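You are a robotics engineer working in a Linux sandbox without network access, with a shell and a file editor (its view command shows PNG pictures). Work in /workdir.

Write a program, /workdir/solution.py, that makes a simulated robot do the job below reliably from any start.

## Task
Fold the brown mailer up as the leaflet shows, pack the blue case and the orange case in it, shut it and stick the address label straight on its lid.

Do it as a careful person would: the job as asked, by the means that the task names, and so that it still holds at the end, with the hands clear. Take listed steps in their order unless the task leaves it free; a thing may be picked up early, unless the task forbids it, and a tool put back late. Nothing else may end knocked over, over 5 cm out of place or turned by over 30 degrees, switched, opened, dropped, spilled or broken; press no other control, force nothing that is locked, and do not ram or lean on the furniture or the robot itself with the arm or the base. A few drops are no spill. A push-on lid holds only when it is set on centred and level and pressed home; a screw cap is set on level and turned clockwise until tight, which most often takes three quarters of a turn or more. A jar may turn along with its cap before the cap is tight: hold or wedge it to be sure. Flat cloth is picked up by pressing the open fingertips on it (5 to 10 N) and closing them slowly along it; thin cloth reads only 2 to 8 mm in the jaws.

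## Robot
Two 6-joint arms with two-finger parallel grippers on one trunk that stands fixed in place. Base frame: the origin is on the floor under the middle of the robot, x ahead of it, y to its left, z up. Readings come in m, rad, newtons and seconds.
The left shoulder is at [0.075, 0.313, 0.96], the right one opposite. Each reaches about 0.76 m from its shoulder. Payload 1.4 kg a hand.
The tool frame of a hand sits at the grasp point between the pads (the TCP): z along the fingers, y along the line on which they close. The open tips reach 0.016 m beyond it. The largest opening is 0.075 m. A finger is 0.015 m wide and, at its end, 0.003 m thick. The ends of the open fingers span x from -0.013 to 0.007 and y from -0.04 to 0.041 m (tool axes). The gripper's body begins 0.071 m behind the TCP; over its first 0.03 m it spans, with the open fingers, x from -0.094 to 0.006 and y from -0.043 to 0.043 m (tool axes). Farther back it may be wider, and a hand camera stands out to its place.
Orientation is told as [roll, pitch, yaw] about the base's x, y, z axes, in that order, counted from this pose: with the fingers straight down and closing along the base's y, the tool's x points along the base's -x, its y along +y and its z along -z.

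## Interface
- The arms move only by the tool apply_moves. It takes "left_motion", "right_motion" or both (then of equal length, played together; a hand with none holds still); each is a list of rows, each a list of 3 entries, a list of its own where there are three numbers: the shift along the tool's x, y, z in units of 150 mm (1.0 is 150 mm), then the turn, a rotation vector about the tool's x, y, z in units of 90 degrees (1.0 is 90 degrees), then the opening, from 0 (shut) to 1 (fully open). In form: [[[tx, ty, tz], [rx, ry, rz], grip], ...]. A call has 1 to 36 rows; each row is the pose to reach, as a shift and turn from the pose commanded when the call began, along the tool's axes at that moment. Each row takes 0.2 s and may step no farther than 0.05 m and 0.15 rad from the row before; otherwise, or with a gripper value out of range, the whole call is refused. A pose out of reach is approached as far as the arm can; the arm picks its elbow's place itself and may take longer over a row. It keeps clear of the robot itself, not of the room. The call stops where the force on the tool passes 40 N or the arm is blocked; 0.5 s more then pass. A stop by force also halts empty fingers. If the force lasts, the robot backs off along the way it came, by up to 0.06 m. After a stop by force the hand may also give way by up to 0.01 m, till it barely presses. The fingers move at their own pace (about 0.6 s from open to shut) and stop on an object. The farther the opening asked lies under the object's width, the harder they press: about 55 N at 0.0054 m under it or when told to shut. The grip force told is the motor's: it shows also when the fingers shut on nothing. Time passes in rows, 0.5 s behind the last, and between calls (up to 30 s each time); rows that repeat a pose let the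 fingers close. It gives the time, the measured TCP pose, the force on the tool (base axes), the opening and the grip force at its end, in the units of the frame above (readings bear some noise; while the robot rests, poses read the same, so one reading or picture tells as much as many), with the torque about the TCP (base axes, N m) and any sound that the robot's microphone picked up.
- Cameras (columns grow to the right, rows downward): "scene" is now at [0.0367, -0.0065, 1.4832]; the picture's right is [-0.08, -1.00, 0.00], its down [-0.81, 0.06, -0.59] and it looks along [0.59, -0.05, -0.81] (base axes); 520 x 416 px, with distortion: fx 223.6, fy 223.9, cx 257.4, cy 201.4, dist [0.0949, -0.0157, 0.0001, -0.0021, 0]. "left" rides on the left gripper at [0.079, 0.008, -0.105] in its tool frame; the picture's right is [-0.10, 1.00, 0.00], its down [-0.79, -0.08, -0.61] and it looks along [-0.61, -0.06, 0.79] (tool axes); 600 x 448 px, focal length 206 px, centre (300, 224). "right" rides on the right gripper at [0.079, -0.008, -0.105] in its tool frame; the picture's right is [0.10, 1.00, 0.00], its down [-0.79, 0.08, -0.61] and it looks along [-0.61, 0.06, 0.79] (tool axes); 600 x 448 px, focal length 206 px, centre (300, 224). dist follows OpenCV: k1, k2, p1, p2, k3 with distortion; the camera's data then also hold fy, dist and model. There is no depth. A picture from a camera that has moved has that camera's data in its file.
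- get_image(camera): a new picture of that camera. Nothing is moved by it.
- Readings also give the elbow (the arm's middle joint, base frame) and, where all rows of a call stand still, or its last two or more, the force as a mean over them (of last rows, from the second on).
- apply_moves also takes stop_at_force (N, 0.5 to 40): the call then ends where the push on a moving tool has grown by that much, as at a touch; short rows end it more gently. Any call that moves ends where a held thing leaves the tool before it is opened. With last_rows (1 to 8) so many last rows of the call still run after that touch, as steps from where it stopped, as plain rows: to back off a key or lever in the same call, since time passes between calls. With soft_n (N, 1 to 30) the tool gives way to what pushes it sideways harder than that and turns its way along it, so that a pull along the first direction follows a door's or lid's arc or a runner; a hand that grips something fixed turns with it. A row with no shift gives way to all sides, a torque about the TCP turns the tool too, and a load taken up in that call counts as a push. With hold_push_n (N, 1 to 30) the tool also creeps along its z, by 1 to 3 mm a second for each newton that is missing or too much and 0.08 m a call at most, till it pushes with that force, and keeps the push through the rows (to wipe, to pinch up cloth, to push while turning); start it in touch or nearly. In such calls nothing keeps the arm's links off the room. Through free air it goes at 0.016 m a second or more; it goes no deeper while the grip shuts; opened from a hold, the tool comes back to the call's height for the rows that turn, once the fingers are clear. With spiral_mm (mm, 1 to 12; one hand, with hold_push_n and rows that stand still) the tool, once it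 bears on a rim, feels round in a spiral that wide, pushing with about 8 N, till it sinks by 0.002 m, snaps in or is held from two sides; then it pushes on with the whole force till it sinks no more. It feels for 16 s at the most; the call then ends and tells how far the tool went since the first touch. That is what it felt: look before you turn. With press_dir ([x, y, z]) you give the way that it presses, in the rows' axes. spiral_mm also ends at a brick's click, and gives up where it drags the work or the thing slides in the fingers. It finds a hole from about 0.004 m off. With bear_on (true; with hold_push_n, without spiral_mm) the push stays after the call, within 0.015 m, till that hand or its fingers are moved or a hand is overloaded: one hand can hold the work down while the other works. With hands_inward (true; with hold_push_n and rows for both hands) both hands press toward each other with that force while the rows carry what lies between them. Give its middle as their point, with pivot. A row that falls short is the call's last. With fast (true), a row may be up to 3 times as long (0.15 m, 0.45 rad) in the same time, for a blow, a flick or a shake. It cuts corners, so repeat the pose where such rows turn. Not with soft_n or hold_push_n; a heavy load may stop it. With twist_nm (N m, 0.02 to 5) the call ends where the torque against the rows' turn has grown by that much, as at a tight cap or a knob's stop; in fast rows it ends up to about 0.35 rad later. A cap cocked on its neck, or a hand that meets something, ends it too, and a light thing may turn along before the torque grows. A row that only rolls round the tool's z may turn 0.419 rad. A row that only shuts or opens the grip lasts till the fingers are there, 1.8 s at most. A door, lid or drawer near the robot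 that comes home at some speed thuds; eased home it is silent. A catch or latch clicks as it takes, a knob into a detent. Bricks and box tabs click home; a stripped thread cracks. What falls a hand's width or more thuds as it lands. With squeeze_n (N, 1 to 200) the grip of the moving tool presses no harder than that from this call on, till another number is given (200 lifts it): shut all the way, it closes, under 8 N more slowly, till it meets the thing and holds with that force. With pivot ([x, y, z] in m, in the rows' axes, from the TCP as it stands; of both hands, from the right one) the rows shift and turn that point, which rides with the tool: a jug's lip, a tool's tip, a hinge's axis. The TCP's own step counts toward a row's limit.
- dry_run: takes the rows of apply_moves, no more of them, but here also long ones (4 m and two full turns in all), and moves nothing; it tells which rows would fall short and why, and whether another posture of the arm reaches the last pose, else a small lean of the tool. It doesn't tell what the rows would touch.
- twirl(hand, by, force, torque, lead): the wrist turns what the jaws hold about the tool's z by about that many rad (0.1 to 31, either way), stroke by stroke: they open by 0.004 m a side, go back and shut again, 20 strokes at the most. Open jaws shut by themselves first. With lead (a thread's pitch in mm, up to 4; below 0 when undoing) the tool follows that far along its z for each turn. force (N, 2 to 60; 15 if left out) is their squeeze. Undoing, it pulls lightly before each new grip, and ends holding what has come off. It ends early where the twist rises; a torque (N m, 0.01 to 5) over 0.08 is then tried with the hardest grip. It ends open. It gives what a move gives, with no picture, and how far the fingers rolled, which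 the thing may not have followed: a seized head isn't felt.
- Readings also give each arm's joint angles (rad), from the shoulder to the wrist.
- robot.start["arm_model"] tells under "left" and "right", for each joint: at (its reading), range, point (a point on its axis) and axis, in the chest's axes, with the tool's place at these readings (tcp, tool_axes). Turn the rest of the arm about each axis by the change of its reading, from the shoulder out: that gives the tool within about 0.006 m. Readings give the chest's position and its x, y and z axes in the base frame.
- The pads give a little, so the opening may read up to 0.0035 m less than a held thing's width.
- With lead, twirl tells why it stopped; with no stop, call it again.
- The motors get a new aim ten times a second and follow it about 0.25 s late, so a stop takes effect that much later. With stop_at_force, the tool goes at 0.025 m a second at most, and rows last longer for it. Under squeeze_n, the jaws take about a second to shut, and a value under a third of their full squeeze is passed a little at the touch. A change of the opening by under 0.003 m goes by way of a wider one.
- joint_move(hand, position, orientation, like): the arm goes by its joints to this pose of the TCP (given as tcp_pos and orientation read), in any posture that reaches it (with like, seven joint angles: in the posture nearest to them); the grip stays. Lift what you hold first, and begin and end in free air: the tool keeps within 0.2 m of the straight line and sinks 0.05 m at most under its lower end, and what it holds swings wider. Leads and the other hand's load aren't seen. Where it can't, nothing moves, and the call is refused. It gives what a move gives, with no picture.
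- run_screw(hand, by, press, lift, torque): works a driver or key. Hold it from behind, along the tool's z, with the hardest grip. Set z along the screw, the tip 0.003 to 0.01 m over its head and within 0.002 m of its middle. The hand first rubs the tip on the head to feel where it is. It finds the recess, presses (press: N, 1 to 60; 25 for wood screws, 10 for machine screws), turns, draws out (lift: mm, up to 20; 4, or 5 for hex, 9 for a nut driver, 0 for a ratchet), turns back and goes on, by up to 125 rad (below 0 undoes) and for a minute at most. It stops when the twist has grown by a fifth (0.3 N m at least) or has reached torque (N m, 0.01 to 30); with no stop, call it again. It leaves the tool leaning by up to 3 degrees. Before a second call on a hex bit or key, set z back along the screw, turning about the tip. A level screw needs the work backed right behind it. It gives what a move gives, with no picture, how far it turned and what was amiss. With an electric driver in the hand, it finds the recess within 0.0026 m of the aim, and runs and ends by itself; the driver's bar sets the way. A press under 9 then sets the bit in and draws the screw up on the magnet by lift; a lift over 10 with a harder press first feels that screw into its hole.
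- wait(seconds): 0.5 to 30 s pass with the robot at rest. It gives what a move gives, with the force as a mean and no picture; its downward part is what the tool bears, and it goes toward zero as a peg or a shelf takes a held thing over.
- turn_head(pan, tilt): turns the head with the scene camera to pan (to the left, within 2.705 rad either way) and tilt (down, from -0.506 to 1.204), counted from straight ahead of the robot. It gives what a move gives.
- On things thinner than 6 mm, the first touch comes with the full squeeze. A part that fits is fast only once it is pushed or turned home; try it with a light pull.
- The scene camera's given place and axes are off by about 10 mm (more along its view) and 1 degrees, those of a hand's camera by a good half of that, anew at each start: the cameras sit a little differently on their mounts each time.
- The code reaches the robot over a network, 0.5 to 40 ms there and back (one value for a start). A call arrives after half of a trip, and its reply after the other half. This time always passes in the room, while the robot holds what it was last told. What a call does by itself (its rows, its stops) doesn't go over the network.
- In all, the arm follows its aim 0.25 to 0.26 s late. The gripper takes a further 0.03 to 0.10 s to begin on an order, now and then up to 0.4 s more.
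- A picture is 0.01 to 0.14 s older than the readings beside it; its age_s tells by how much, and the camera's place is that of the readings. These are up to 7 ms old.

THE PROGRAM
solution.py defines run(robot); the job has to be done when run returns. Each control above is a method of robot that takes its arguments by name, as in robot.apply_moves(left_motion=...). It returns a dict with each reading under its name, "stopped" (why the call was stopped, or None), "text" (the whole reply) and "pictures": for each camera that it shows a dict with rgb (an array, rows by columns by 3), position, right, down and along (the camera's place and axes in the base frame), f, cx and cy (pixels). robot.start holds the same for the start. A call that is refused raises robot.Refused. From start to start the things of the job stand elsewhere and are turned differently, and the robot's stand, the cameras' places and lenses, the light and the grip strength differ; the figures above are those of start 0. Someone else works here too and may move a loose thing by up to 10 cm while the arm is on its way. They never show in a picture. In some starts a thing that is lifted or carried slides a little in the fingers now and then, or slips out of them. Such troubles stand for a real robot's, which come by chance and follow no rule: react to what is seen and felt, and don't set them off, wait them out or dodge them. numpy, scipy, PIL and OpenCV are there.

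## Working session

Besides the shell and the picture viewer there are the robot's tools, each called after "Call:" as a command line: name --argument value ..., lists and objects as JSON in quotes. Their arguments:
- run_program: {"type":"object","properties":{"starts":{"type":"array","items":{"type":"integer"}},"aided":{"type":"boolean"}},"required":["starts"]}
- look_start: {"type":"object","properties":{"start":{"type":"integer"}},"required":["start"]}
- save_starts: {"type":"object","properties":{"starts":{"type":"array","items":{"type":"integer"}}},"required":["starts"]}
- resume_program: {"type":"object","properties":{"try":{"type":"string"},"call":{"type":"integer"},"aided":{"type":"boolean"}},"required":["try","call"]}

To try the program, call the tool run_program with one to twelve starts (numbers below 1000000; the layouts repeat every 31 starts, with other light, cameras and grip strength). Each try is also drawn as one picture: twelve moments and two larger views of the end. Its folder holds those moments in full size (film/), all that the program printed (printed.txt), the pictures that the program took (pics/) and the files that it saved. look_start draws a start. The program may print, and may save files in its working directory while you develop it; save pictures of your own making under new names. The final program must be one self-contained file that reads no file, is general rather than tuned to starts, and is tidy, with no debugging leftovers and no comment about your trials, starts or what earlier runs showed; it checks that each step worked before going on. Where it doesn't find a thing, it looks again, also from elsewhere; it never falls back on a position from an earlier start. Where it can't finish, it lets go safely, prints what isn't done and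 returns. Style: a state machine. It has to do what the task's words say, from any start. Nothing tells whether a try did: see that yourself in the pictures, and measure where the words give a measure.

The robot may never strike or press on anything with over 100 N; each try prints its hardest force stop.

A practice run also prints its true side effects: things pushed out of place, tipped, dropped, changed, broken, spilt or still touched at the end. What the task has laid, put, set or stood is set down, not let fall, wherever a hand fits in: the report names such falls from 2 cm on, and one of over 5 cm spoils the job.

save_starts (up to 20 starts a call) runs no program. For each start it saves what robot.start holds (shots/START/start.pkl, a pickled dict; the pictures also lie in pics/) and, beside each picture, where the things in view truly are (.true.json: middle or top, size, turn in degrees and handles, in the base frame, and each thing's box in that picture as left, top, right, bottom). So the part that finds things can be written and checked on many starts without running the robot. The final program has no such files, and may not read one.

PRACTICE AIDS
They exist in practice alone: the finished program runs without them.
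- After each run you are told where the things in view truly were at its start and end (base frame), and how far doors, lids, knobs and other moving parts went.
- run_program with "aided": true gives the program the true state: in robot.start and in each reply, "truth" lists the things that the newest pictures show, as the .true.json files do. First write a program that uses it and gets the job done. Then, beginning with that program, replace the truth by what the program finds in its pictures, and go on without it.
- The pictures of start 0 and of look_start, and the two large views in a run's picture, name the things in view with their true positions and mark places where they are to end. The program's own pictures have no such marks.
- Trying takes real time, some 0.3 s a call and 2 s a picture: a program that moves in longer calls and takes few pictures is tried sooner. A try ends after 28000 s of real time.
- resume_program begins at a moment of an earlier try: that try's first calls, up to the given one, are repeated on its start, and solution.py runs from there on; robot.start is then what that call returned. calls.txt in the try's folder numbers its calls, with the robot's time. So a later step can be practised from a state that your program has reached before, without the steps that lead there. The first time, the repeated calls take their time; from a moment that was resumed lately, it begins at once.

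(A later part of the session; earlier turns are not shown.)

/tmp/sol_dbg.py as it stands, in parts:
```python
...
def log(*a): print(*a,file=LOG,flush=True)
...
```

```bash
cd /workdir; cat > tr <<'E'
#!/bin/bash
# usage: tr RUN : troubles of a batch
for d in $(ls -d /workdir/runs/$1_start* | sort -t t -k3 -n); do echo "== ${d##*start}: $(grep -E "DONE|FAIL|GAVE" $d/log.txt | cut -c1-160 | tr '\n' ' ') $(grep -h "true label" $d/log.txt | tail -1 | cut -c11-)"; grep -h "TROUBLE" $d/log.txt | sed -E "s/\('(run|run_both|move|_play)', [0-9]+\),? ?//g; s/\] .*//; s/TROUBLE (Trouble)?//; s/[()']//g; s/, [0-9]+//g" | cut -c1-130; done
E
chmod +x tr; mv tr trb; ./trb 101
```

```text
== 8:  747 GAVE UP  747 DONE back 84 front 82 lbe 89 lfe 89 li 95 lo 89 lt 84 lw 96 lid 59 rbe 89 rfe 89 ri 100 ro 90 rt 80 rw 100  
 141 Movedthe blue case has been moved [clear_cases, move_case, take_case, check_case
 742 a move was stopped: stopped in row 3 right hand: the held thing left the tool; the commanded pose is now the measured one [ta
 742 no review yet [review_label
 742 no review yet [review_label
 742 no review yet [review_label
 742 no review yet [review_label
== 9:  792 GAVE UP  792 DONE back 85 flap 5 front 82 lbe 89 lfe 90 li 95 lo 89 lt 84 lw 98 lid 83 rbe 89 rfe 89 ri 100 ro 90 rt 80 rw 100  
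 778 "a pose is out of the left arms reach" [stick_label, go, route
 778 no review yet [review_label
 778 no review yet [review_label
 778 no review yet [review_label
 778 no review yet [review_label
== 11: 1156 DONE back 89 flap 85 front 81 lbe 89 lfe 90 li 105 lo 90 lt 74 lw 103 lid 94 rbe 89 rfe 90 ri 104 ro 90 rt 75 rw 97  label [18.8  7.6 56. ] turn -1.000 tilt 3 [0.795, 0.798]
 311 the left back ear is stuck [fold_ears, overbend
 332 the left back ear is stuck [fold_ears, overbend
 353 the left back ear is stuck [fold_ears, overbend
 721 "a pose is out of the left arms reach" [tuck_lid, go, route
 799 a move was stopped: stopped in row 3 right hand: the arm was blocked; the commanded pose is now the measured one [bend_flap, 
 829 "the mailer doesnt look as it should" [pack, measure
 833 Movedthe mailer has been moved [review_box, take_side, confirm
 842 Movedthe mailer has been moved [review_box, take_side, confirm
 883 a move was stopped: stopped in row 3 right hand: the arm was blocked; the commanded pose is now the measured one [bend_flap, 
 915 "the mailer doesnt look as it should" [pack, measure
 970 a move was stopped: stopped in row 3 right hand: the arm was blocked; the commanded pose is now the measured one [bend_flap, 
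1001 "the mailer doesnt look as it should" [pack, measure
== 13:  883 DONE back 91 flap 93 front 81 lbe 89 lfe 90 li 103 lo 90 lt 76 lw 97 lid 83 rbe 89 rfe 90 ri 102 ro 90 rt 77 rw 97  label [19.9  7.  61. ] turn -1.000 tilt 6 [0.799, 0.806]
 519 Movedthe left hand missed the blue case [pack, pack_case, take_case
 674 "a pose is out of the left arms reach" [tuck_lid, go, route
 719 "a pose is out of the left arms reach" [tuck_lid, go, route
== 14:  840 DONE back 91 flap 88 front 82 lbe 89 lfe 90 li 96 lo 90 lt 83 lw 99 lid 91 rbe 89 rfe 90 ri 99 ro 90 rt 80 rw 89  label [19.6  0.3 56. ] turn -1.000 tilt 3 [0.795, 0.798]
== 15:  736 DONE back 91 flap 88 front 82 lbe 89 lfe 90 li 97 lo 90 lt 82 lw 99 lid 91 rbe 89 rfe 90 ri 99 ro 90 rt 81 rw 99  label [19.2  2.4 56. ] turn 0.000 tilt 3 [0.795, 0.798]
 492 Slippedwhat the left hand held has slipped out [pack, pack_case, go, 
== 16:  856 GAVE UP  856 DONE back 81 flap 42 front 81 lbe 88 lfe 79 li 66 lo 17 lt 52 lw 96 lid 8 rbe 89 rfe 89 ri 103 ro 90 rt 76 rw 100  
 564 Movedthe orange case has been moved [pack, move_case, take_case, check_case
 577 Movedthe orange case has been moved [pack, move_case, take_case, check_case
 725 "a pose is out of the left arms reach" [tuck_lid, go, route
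 770 "a pose is out of the left arms reach" [tuck_lid, go, route
 816 "a pose is out of the left arms reach" [tuck_lid, go, route
 820 Movedthe mailer has been moved [review_box, take_side, confirm
 829 Movedthe mailer has been moved [review_box, take_side, confirm
 838 Movedthe mailer has been moved [review_box, take_side, confirm
 851 "the left hand didnt get hold of the side wall" [review_box, take_side
== 17:  762 GAVE UP  762 DONE back 84 flap 26 front 82 lbe 89 lfe 89 li 95 lo 89 lt 84 lw 100 lid 74 rbe 89 rfe 89 ri 98 ro 90 rt 81 rw 99  
 744 "a pose is out of the left arms reach" [stick_label, go, route
 744 no review yet [review_label
 744 no review yet [review_label
 744 no review yet [review_label
 744 no review yet [review_label
== 18:  510 GAVE UP  510 DONE back 83 front 82 lbe 89 lfe 89 li 95 lo 89 lt 84  
 386 a move was stopped: stopped in row 5 left hand: the force on the tool passed its limit at 40 N the readings are from after th
 424 "the tab of the left side didnt click home" [seat_side
 461 "the tab of the left side didnt click home" [seat_side
 499 "the tab of the left side didnt click home" [seat_side
== 19:  705 GAVE UP  705 DONE back 83 front 82 lbe 90 lfe 85 li 98 lo 90 lt 83 rbe 90 rfe 89 ri 116 ro 22 rt 61  
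 214 a move was stopped: stopped in row 2 right hand: the force on the tool passed its limit at 40 N the readings are from after t
 274 a move was stopped: stopped in row 7 left hand: the arm was blocked; the commanded pose is now the measured one [take_front, 
 594 "the tab of the right side didnt click home" [seat_side
 621 a move was stopped: stopped in row 10 right hand: the arm was blocked; the commanded pose is now the measured one [seat_side,
 670 "the tab of the right side didnt click home" [seat_side
 694 "the right side didnt roll over" [seat_side
== 20:  849 DONE back 91 flap 88 front 81 lbe 89 lfe 90 li 98 lo 90 lt 82 lw 97 lid 91 rbe 89 rfe 90 ri 100 ro 90 rt 79 rw 96  label [21.3 11.2 56. ] turn 0.000 tilt 3 [0.796, 0.798]
 216 a move was stopped: stopped in row 2 right hand: the force on the tool passed its limit at 40 N the readings are from after t
 579 Slippedwhat the left hand held has slipped out [pack, pack_case, 
== 21:  760 DONE back 91 flap 88 front 82 lbe 89 lfe 90 li 98 lo 90 lt 81 lw 99 lid 91 rbe 89 rfe 90 ri 98 ro 90 rt 81 rw 89  label [20.8  2.1 56. ] turn 0.000 tilt 3 [0.795, 0.798]
```

```bash
cd /workdir; cp -r src src_bak_1935; for s in 9 17 14; do echo "== $s"; sed -n '/STATE bend_flap/,/STATE take_label/p' runs/101_start$s/log.txt | sed -E 's/(STATE \w+).* at (<[^>]*>).*/\1 \2/' | cut -c1-135; done
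```

```text
== 9
 681 STATE bend_flap <x 478 y 93 yaw -78 plate 0 front 82 z 0 roll 0 pitch 0 back 82 lid 1 flap 14>
 687   fit n381/0.89 m -5 1 -0 0d back 81(83) lid 1(1) flap 18(9)
 688   .hold_flap r(23 66 157) lag(-2 -0 -8) g60.5  | m -5 1 -0 0d
 689   .shut r(23 69 155) lag(-2 -0 -7) g20.3  | m -5 1 -0 0d
 690   .shut r(22 66 155) lag(-3 -4 -6) g2.1 flap 20 lid 6 | m -4 9 -0 1d
 691   .hold_flap r(23 65 153) lag(-2 -4 -9) g2.1  | m -4 9 1 1d
 692   .bend_flap r(23 75 151) lag(-2 -4 -6) g2.1 flap 42 lid -1 | m -4 9 1 1d
 694   .bend_flap r(23 90 146) lag(-2 -1 -2) g2.1 flap 72 | m -3 9 6 2d t6
 695   .bend_flap r(23 96 144) lag(-2 0 2) g2.1 flap 91 | m -3 9 9 2d t10
 696   .bend_flap r(23 97 138) lag(-2 -1 0) g2.1 lid 33 | m -3 18 25 2d t31
 698   .bend_flap r(21 62 155) lag(-4 -1 -3) g2.1 flap 57 lid 7 | m -3 11 -0 2d
 698   .ease r(22 62 155) lag(-3 -1 -3) g2.1  | m -3 11 -0 2d
 700   .let_go r(24 62 152) lag(-1 -1 -5) g59.9 flap 48 | m -3 11 -0 2d
 701   .let_go r(72 18 176) lag(-1 -3 -10) g59.9  | m -3 11 -0 2d
 706   fit n426/0.88 m -4 1 -0 0d back 85(82) lid 6(9) flap 58(48)
 706 STATE tuck_lid <x 488 y 93 yaw -76 plate 0 front 82 z 0 roll 0 pitch 0 back 85 lid 6 flap 58>
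 710   fit n428/0.88 m -4 1 -0 1d back 84(82) lid 8(9) flap 59(48)
 711   .tuck_lid l(-12 81 179) lag(-0 1 -3) g75.2 lid 13 | m -4 1 -0 1d
 712   .tuck_lid l(-15 64 164) lag(-3 2 -6) g75.1 lid 19 | m -4 1 -0 1d
 714   .tuck_lid l(-17 47 148) lag(-5 -4 -3) g67.9 flap 62 lid 28 | m -4 1 -0 1d
 715   .tuck_lid l(-16 39 147) lag(-4 -5 6) g49.8 flap 71 | m -4 1 -0 1d
 716   .tuck_lid l(-15 32 148) lag(-3 -8 16) g27.4 flap 78 lid 24 | m -4 1 -0 1d
 717   .tuck_lid l(-16 29 146) lag(-4 -9 20) g23.9 flap 82 | m -4 1 -0 1d
 718   .tuck_lid l(-15 -3 106) lag(-3 -19 -13) g23.6 flap 62 lid 65 | m -1 18 -0 -3d
 719   .tuck_lid l(-15 -10 98) lag(-3 -15 -12) g23.5 flap 58 lid 72 | m -1 18 -0 -3d
 720   .tuck_lid l(-16 -14 91) lag(-4 -6 -7) g29.1 lid 76 | m -1 18 -0 -3d
 721   .tuck_lid l(-17 -22 80) lag(-5 -6 -5) g37.4 flap 55 lid 79 | m -1 18 -0 -3d
 722   .tuck_lid l(-17 -25 75) lag(-5 -1 -3) g37.4 flap 52 lid 83 | m -1 18 -0 -3d
 723   .tuck_lid l(-18 -25 65) lag(-6 -2 -1) g45.3 flap 46 lid 87 | m -1 18 -0 -3d
 730   .tuck_lid r(45 -17 73) lag(0 -0 -1) g0.1  | m -1 18 -0 -4d
 732   .tuck_lid l(-33 -35 127) lag(-1 4 0) g67.1 flap 41 | m -1 18 -0 -4d
 737   .tuck_lid r(47 -18 56) lag(2 0 -2) g0.1 flap -14 lid 98 | m -1 18 -0 -4d
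 738   .tuck_lid r(46 -23 54) lag(1 4 -4) g0.1 back 84 flap -25 | m -1 18 -0 -4d
 739   .ease r(46 -20 59) lag(1 7 1) g0.1 flap -14 | m -1 18 -0 -4d
 740   .lift_off r(48 -24 103) lag(3 3 -5) g0.1 flap -4 lid 72 | m -0 18 -0 -4d
 745 STATE check_lid <x 488 y 93 yaw -76 plate 0 front 88 z 0 roll 0 pitch 0 back 90 lid 90 flap 90>
 745   fit n334/0.91 m -4 1 -0 1d back 86(84)
 745 peer room 30
 748   .go l(-78 6 128) lag(-2 3 1) g74.3 lid 58 | m -4 1 -0 1d
 748   fit n206/0.83 m -5 4 1 1d z -2() back 86(84) lid 57(58)
 752 STATE take_label <x 505 y 93 yaw -81 plate 0 front 88 z 0 roll 0 pitch 0 back 86 lid 90 flap 90>
== 17
 648 STATE bend_flap <x 477 y 94 yaw -80 plate 0 front 82 z 0 roll 0 pitch 0 back 82 lid 0 flap 11>
 653   fit n409/0.80 m 6 -1 -0 -0d back 81(83) lid 0(1) flap 14(8)
 654   .hold_flap r(28 71 165) lag(3 1 0) g59.7  | m 6 -1 -0 -0d
 655   .shut r(28 73 162) lag(3 1 0) g26.2  | m 6 -1 -0 -0d
 657   .shut r(27 68 161) lag(2 -4 -1) g2.1 flap 21 lid 4 | m 6 10 1 -0d
 658   .hold_flap r(28 68 159) lag(3 -4 -2) g2.1  | m 6 10 1 -0d
 659   .bend_flap r(26 76 156) lag(1 -4 -1) g2.1 flap 44 lid -2 | m 6 10 1 -0d t1
 660   .bend_flap r(26 91 149) lag(1 -1 0) g2.1 flap 73 | m 7 11 7 -0d t7
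 661   .bend_flap r(27 97 143) lag(2 1 1) g2.1 flap 93 | m 7 11 9 -0d t9
 663   .bend_flap r(27 98 137) lag(2 0 -0) g2.1 lid 29 | m 6 20 25 -0d t30
 664   .bend_flap r(25 64 158) lag(0 1 1) g2.1 flap 59 lid 5 | m 6 13 -0 -0d
 665   .ease r(25 64 158) lag(0 1 1) g2.1  | m 6 13 -0 -0d
 666   .let_go r(25 65 159) lag(-0 2 2) g60.1 flap 49 lid 7 | m 6 13 -0 -0d
 667   .let_go r(74 23 188) lag(0 1 1) g60.1  | m 6 13 -0 -0d
 672   fit n470/0.88 m 7 -1 -0 -0d back 84(82) lid 6(7) flap 57(49)
 672 STATE tuck_lid <x 491 y 98 yaw -80 plate 0 front 82 z 0 roll 0 pitch 0 back 84 lid 6 flap 57>
 676   fit n468/0.85 m 6 -1 -0 0d back 82(82) lid 9(7) flap 60(49)
 677   .tuck_lid l(-12 77 175) lag(-0 -3 -7) g74.8  | m 6 -1 -0 0d
 678   .tuck_lid l(-14 62 163) lag(-2 -1 -7) g74.7 lid 20 | m 6 -1 -0 0d
 679   .tuck_lid l(-16 47 148) lag(-3 -4 -4) g67.7 flap 66 lid 27 | m 6 -1 -0 0d
 680   .tuck_lid l(-14 37 145) lag(-2 -7 4) g48.5 flap 76 | m 6 -1 -0 0d
 682   .tuck_lid l(-14 30 144) lag(-2 -11 13) g26.9 flap 87 | m 6 -1 -0 0d
 682   .tuck_lid l(-14 27 141) lag(-2 -11 15) g23.3 flap 96 | m 6 -1 -0 0d
 683   .tuck_lid l(-13 -4 108) lag(-1 -20 -11) g23.1 flap 72 lid 61 | m 8 15 -0 -5d
 685   .tuck_lid l(-14 -13 96) lag(-2 -18 -14) g24.1 flap 65 lid 70 | m 8 15 -0 -6d
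 686   .tuck_lid l(-15 -18 87) lag(-2 -11 -10) g29.0 lid 75 | m 8 15 -0 -6d
 687   .tuck_lid l(-15 -23 78) lag(-3 -7 -7) g37.5 flap 57 lid 80 | m 8 15 -0 -6d
 688   .tuck_lid l(-16 -27 72) lag(-3 -4 -6) g37.7 flap 52 lid 84 | m 8 15 -0 -6d
 688   .tuck_lid l(-16 -29 63) lag(-4 -6 -3) g44.8 flap 41 lid 88 | m 8 15 -0 -6d
 695   .tuck_lid r(46 -18 71) lag(1 -2 -4) g0.2  | m 8 15 -0 -6d
 697   .tuck_lid l(-32 -41 124) lag(0 -2 -3) g67.5  | m 8 15 -0 -6d
 701   .go l(-351 -131 243) lag(0 1 -1) g73.3 back 84 | m 8 15 -0 -6d
 702   .tuck_lid r(47 -20 60) lag(2 -1 2) g0.2 flap 4 lid 95 | m 8 15 -0 -6d
 703   .tuck_lid r(47 -24 60) lag(2 3 2) g0.2  | m 8 15 -0 -6d
 704   .ease r(46 -20 65) lag(1 6 7) g0.2 flap 13 | m 8 15 -0 -6d
 705   .lift_off r(46 -23 110) lag(1 4 3) g0.2 flap 21 lid 65 | m 8 15 -0 -6d
 710 STATE check_lid <x 491 y 98 yaw -80 plate 0 front 88 z 0 roll 0 pitch 0 back 90 lid 90 flap 90>
 710   fit n459/0.94 m 6 -0 -0 -0d back 86(84)
 710 peer room 30
 714   .go l(-82 -42 132) lag(0 -3 -5) g73.3 lid 57 | m 6 -0 -0 -0d
 714   fit n75/0.74 m 10 7 -1 0d z 1() back 85(84) lid 57(57)
 717 STATE take_label <x 507 y 98 yaw -86 plate 0 front 88 z 0 roll 0 pitch 0 back 86 lid 90 flap 90>
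== 14
 700 STATE bend_flap <x 481 y 99 yaw -80 plate 0 front 82 z 0 roll 0 pitch 0 back 83 lid 0 flap 12>
 705   fit n425/0.87 m 2 0 -0 -0d back 83(83) lid 0(1) flap 13(9)
 706   .hold_flap r(26 65 164) lag(1 -1 -1) g59.5  | m 2 0 -0 -0d
 708   .shut r(25 66 162) lag(-0 0 0) g11.4 flap 12 | m 2 0 -0 -0d
 710   .shut r(25 63 161) lag(-0 -3 -1) g2.4 flap 21 lid 5 | m 2 7 1 -0d
 710   .hold_flap r(25 63 160) lag(-0 -3 -2) g2.4  | m 2 7 -0 -0d
 712   .bend_flap r(25 76 156) lag(0 -3 -1) g2.4 flap 45 lid -2 | m 2 7 2 -0d t2
 713   .bend_flap r(24 90 148) lag(-1 -1 0) g2.4 flap 73 | m 2 7 8 1d t8
 714   .bend_flap r(25 96 143) lag(0 0 2) g2.4 flap 94 | m 2 7 9 1d t11
 715   .bend_flap r(23 97 140) lag(-2 -2 3) g2.4 flap 108 rw 84 | m 2 7 10 1d t11
 717   .bend_flap r(25 63 158) lag(-0 0 0) g2.4 flap 62 lid 1 | m 2 6 -0 -0d
 717   .ease r(24 63 158) lag(-1 -0 0) g2.4  | m 2 6 1 -0d
 719   .let_go r(24 62 157) lag(-1 -1 0) g60.5 flap 54 | m 2 6 -0 -0d
 720   .let_go r(74 23 185) lag(0 1 -1) g60.5  | m 2 6 -0 -0d
 725   fit n493/0.84 m 1 0 -0 -0d back 84(82) lid -0(1) flap 49(54)
 725 STATE tuck_lid <x 486 y 99 yaw -80 plate 0 front 82 z 0 roll 0 pitch 0 back 84 lid -0 flap 49>
 729   fit n462/0.84 m 1 0 -0 -0d back 84(82) lid -1(1) flap 49(54)
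 730   .tuck_lid l(-11 85 187) lag(0 -0 1) g75.0  | m 1 0 -0 -0d
 731   .tuck_lid l(-14 67 173) lag(-2 1 -2) g75.0 flap 66 lid 7 | m 1 0 -0 -0d
 733   .tuck_lid l(-15 51 146) lag(-3 -1 -5) g67.9 flap 98 lid 12 | m 1 0 -0 -0d
 734   .tuck_lid l(-15 46 143) lag(-3 3 2) g49.3 flap 108 | m 1 0 -0 -0d
 735   .tuck_lid l(-14 43 141) lag(-2 3 9) g28.1 flap 116 lid 8 | m 1 0 -0 -0d
 736   .tuck_lid l(-14 41 141) lag(-2 3 14) g24.6  | m 1 0 -0 -0d
 737   .tuck_lid l(-14 25 137) lag(-2 9 18) g24.5 lid 20 | m 1 0 -0 -0d
 738   .tuck_lid l(-11 -3 116) lag(1 -7 6) g24.2 lid 46 rw 87 | m 1 0 -0 -0d
 739   .tuck_lid l(-12 -12 100) lag(-0 -5 2) g29.6 flap 113 lid 58 | m 1 0 -0 -0d
 740   .tuck_lid l(-11 -22 86) lag(1 -6 1) g37.5 flap 96 lid 69 | m 1 1 -0 -0d
 741   .tuck_lid l(-12 -25 80) lag(0 -2 2) g37.5 flap 91 lid 75 | m 1 1 -0 -0d
 742   .tuck_lid l(-11 -25 66) lag(1 -1 -0) g44.6 flap 86 lid 84 | m 1 1 -0 -0d
 748   .tuck_lid r(48 -21 69) lag(3 -4 -6) g0.0 lid 91 | m 1 1 -0 -0d
 750   .tuck_lid l(-33 -38 128) lag(-1 1 2) g67.5  | m -1 -7 -0 4d
 755   .tuck_lid r(50 -21 55) lag(5 -2 -3) g0.0 flap 78 lid 100 | m -1 -7 -0 4d
 757   .tuck_lid r(49 -26 55) lag(4 1 -2) g0.0  | m -1 -7 -0 4d
 758   .ease r(47 -22 62) lag(2 4 4) g0.0 flap 81 lid 96 | m -1 -7 -0 4d
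 759   .lift_off r(46 -25 106) lag(1 2 -2) g0.0  | m -1 -7 -0 4d
 763 STATE check_lid <x 486 y 99 yaw -80 plate 0 front 88 z 0 roll 0 pitch 0 back 90 lid 90 flap 90>
 763   fit n398/0.94 m 3 0 -0 0d back 84(83)
 763 peer room 30
 768   fit n195/0.83 m 2 2 -2 -0d z 2() back 85(83) lid 94(94)
 773 STATE take_label <x 478 y 101 yaw -76 plate 0 front 88 z 0 roll 0 pitch 0 back 84 lid 90 flap 90>
```

```bash
cd /workdir; grep -H "station closing" runs/101_*/log.txt | sed 's/runs.101_start//; s/.log.txt//' | awk '{a[$1]=a[$1]" ("$6","$8","$10" "$12")"} END{for(k in a)print k,a[k]}' | cut -c1-150; for s in 8 9 11 13 14 15 16 17 20 21; do echo -n "$s "; grep -m1 "STATE tuck_lid" runs/101_start$s/log.txt | sed -E 's/.* at (<x [0-9]+ y [0-9-]+ yaw [0-9-]+).*/\1/' | tr '\n' ' '; grep -m1 "STATE pack" runs/101_start$s/log.txt | sed -E 's/.* at (<x [0-9]+ y [0-9-]+ yaw [0-9-]+).*/\1/'; done
```

```text
11:  (455,85,-78> 20) (455,85,-78> 20) (455,85,-78> 20) (455,85,-78> 20) (455,85,-78> 20) (455,85,-78> 20) (455,85,-78> 20)
13:  (455,85,-78> 18) (455,85,-78> 18) (455,85,-78> 18) (455,85,-78> 18)
14:  (455,85,-78> 20) (455,85,-78> 20)
20:  (455,85,-78> 20) (455,85,-78> 20)
15:  (455,85,-78> 20) (455,85,-78> 20)
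21:  (455,85,-78> 20) (455,85,-78> 20)
16:  (455,110,-78> 17) (455,110,-78> 17) (455,110,-78> 17) (455,110,-78> 17)
17:  (455,85,-78> 20) (455,85,-78> 20)
18:  (455,85,-78> 20)
19:  (455,85,-78> 19)
8:  (455,60,-71> 17) (455,60,-71> 17)
9:  (455,85,-78> 19) (455,85,-78> 19)
11:1008  (y,yaw,room )
8 <x 482 y 72 yaw -73 <x 455 y 60 yaw -71
9 <x 488 y 93 yaw -76 <x 455 y 85 yaw -78
11 <x 495 y 92 yaw -78 <x 455 y 85 yaw -78
13 <x 488 y 89 yaw -79 <x 455 y 85 yaw -78
14 <x 486 y 99 yaw -80 <x 455 y 85 yaw -78
15 <x 481 y 94 yaw -78 <x 455 y 85 yaw -78
16 <x 495 y 116 yaw -78 <x 455 y 110 yaw -78
17 <x 491 y 98 yaw -80 <x 455 y 85 yaw -78
20 <x 492 y 93 yaw -77 <x 455 y 85 yaw -78
21 <x 480 y 99 yaw -79 <x 455 y 85 yaw -78
```

```bash
cd /workdir && ls && wc -l src/* && cat mk.sh && cat /tmp/run.py && cat trb && cat dev/ed.py
```

```text
__pycache__
dev
l
mk.sh
my
old
pics
runs
shots
solution.py
src
src_bak_1710
src_bak_1850
src_bak_1935
start0
trb
   114 src/a_geom.py
   192 src/b_rig.py
   180 src/c_model.py
   115 src/d_plan.py
   277 src/e_see.py
   252 src/f_cell.py
   142 src/g_poses.py
   233 src/h_layout.py
   345 src/i_skills.py
   598 src/j_job.py
  2448 total
#!/bin/bash
# development build: library + hooks + stdin
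cd /workdir; cat - > /tmp/exp.py; cat src/[a-y]_*.py dev/hooks.py /tmp/exp.py > solution.py; python -c "compile(open('solution.py').read(),'s','exec')"
_check_lid, _sight = Job.check_lid, Job.sight_label
def check_lid(self):
    m = self.mailer
    try: return _check_lid(self)
    except Trouble as e:
        note('check_lid', e); self.mailer = m; self.park(); return 'take_label'
def sight(self):
    m = self.mailer
    try: return _sight(self)
    except Trouble as e:
        note('sight', e); self.mailer = m; return m
Job.check_lid, Job.sight_label = check_lid, sight
def run(robot): dev_run(robot)
#!/bin/bash
# usage: tr RUN : troubles of a batch
for d in $(ls -d /workdir/runs/$1_start* | sort -t t -k3 -n); do echo "== ${d##*start}: $(grep -E "DONE|FAIL|GAVE" $d/log.txt | cut -c1-160 | tr '\n' ' ') $(grep -h "true label" $d/log.txt | tail -1 | cut -c11-)"; grep -h "TROUBLE" $d/log.txt | sed -E "s/\('(run|run_both|move|_play)', [0-9]+\),? ?//g; s/\] .*//; s/TROUBLE (Trouble)?//; s/[()']//g; s/, [0-9]+//g" | cut -c1-130; done
def sub(f, a, b, n=1):
    f='/workdir/src/'+[x for x in __import__('os').listdir('/workdir/src') if x.startswith(f)][0]
    s=open(f).read(); assert s.count(a)>=1, (f,a); open(f,'w').write(s.replace(a,b) if n==0 else s.replace(a,b,n))
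def cut(f, a, b, new):
    f='/workdir/src/'+[x for x in __import__('os').listdir('/workdir/src') if x.startswith(f)][0]
    s=open(f).read(); i=s.index(a); j=s.index(b,i+1) if b else len(s); open(f,'w').write(s[:i]+new+s[j:])
```

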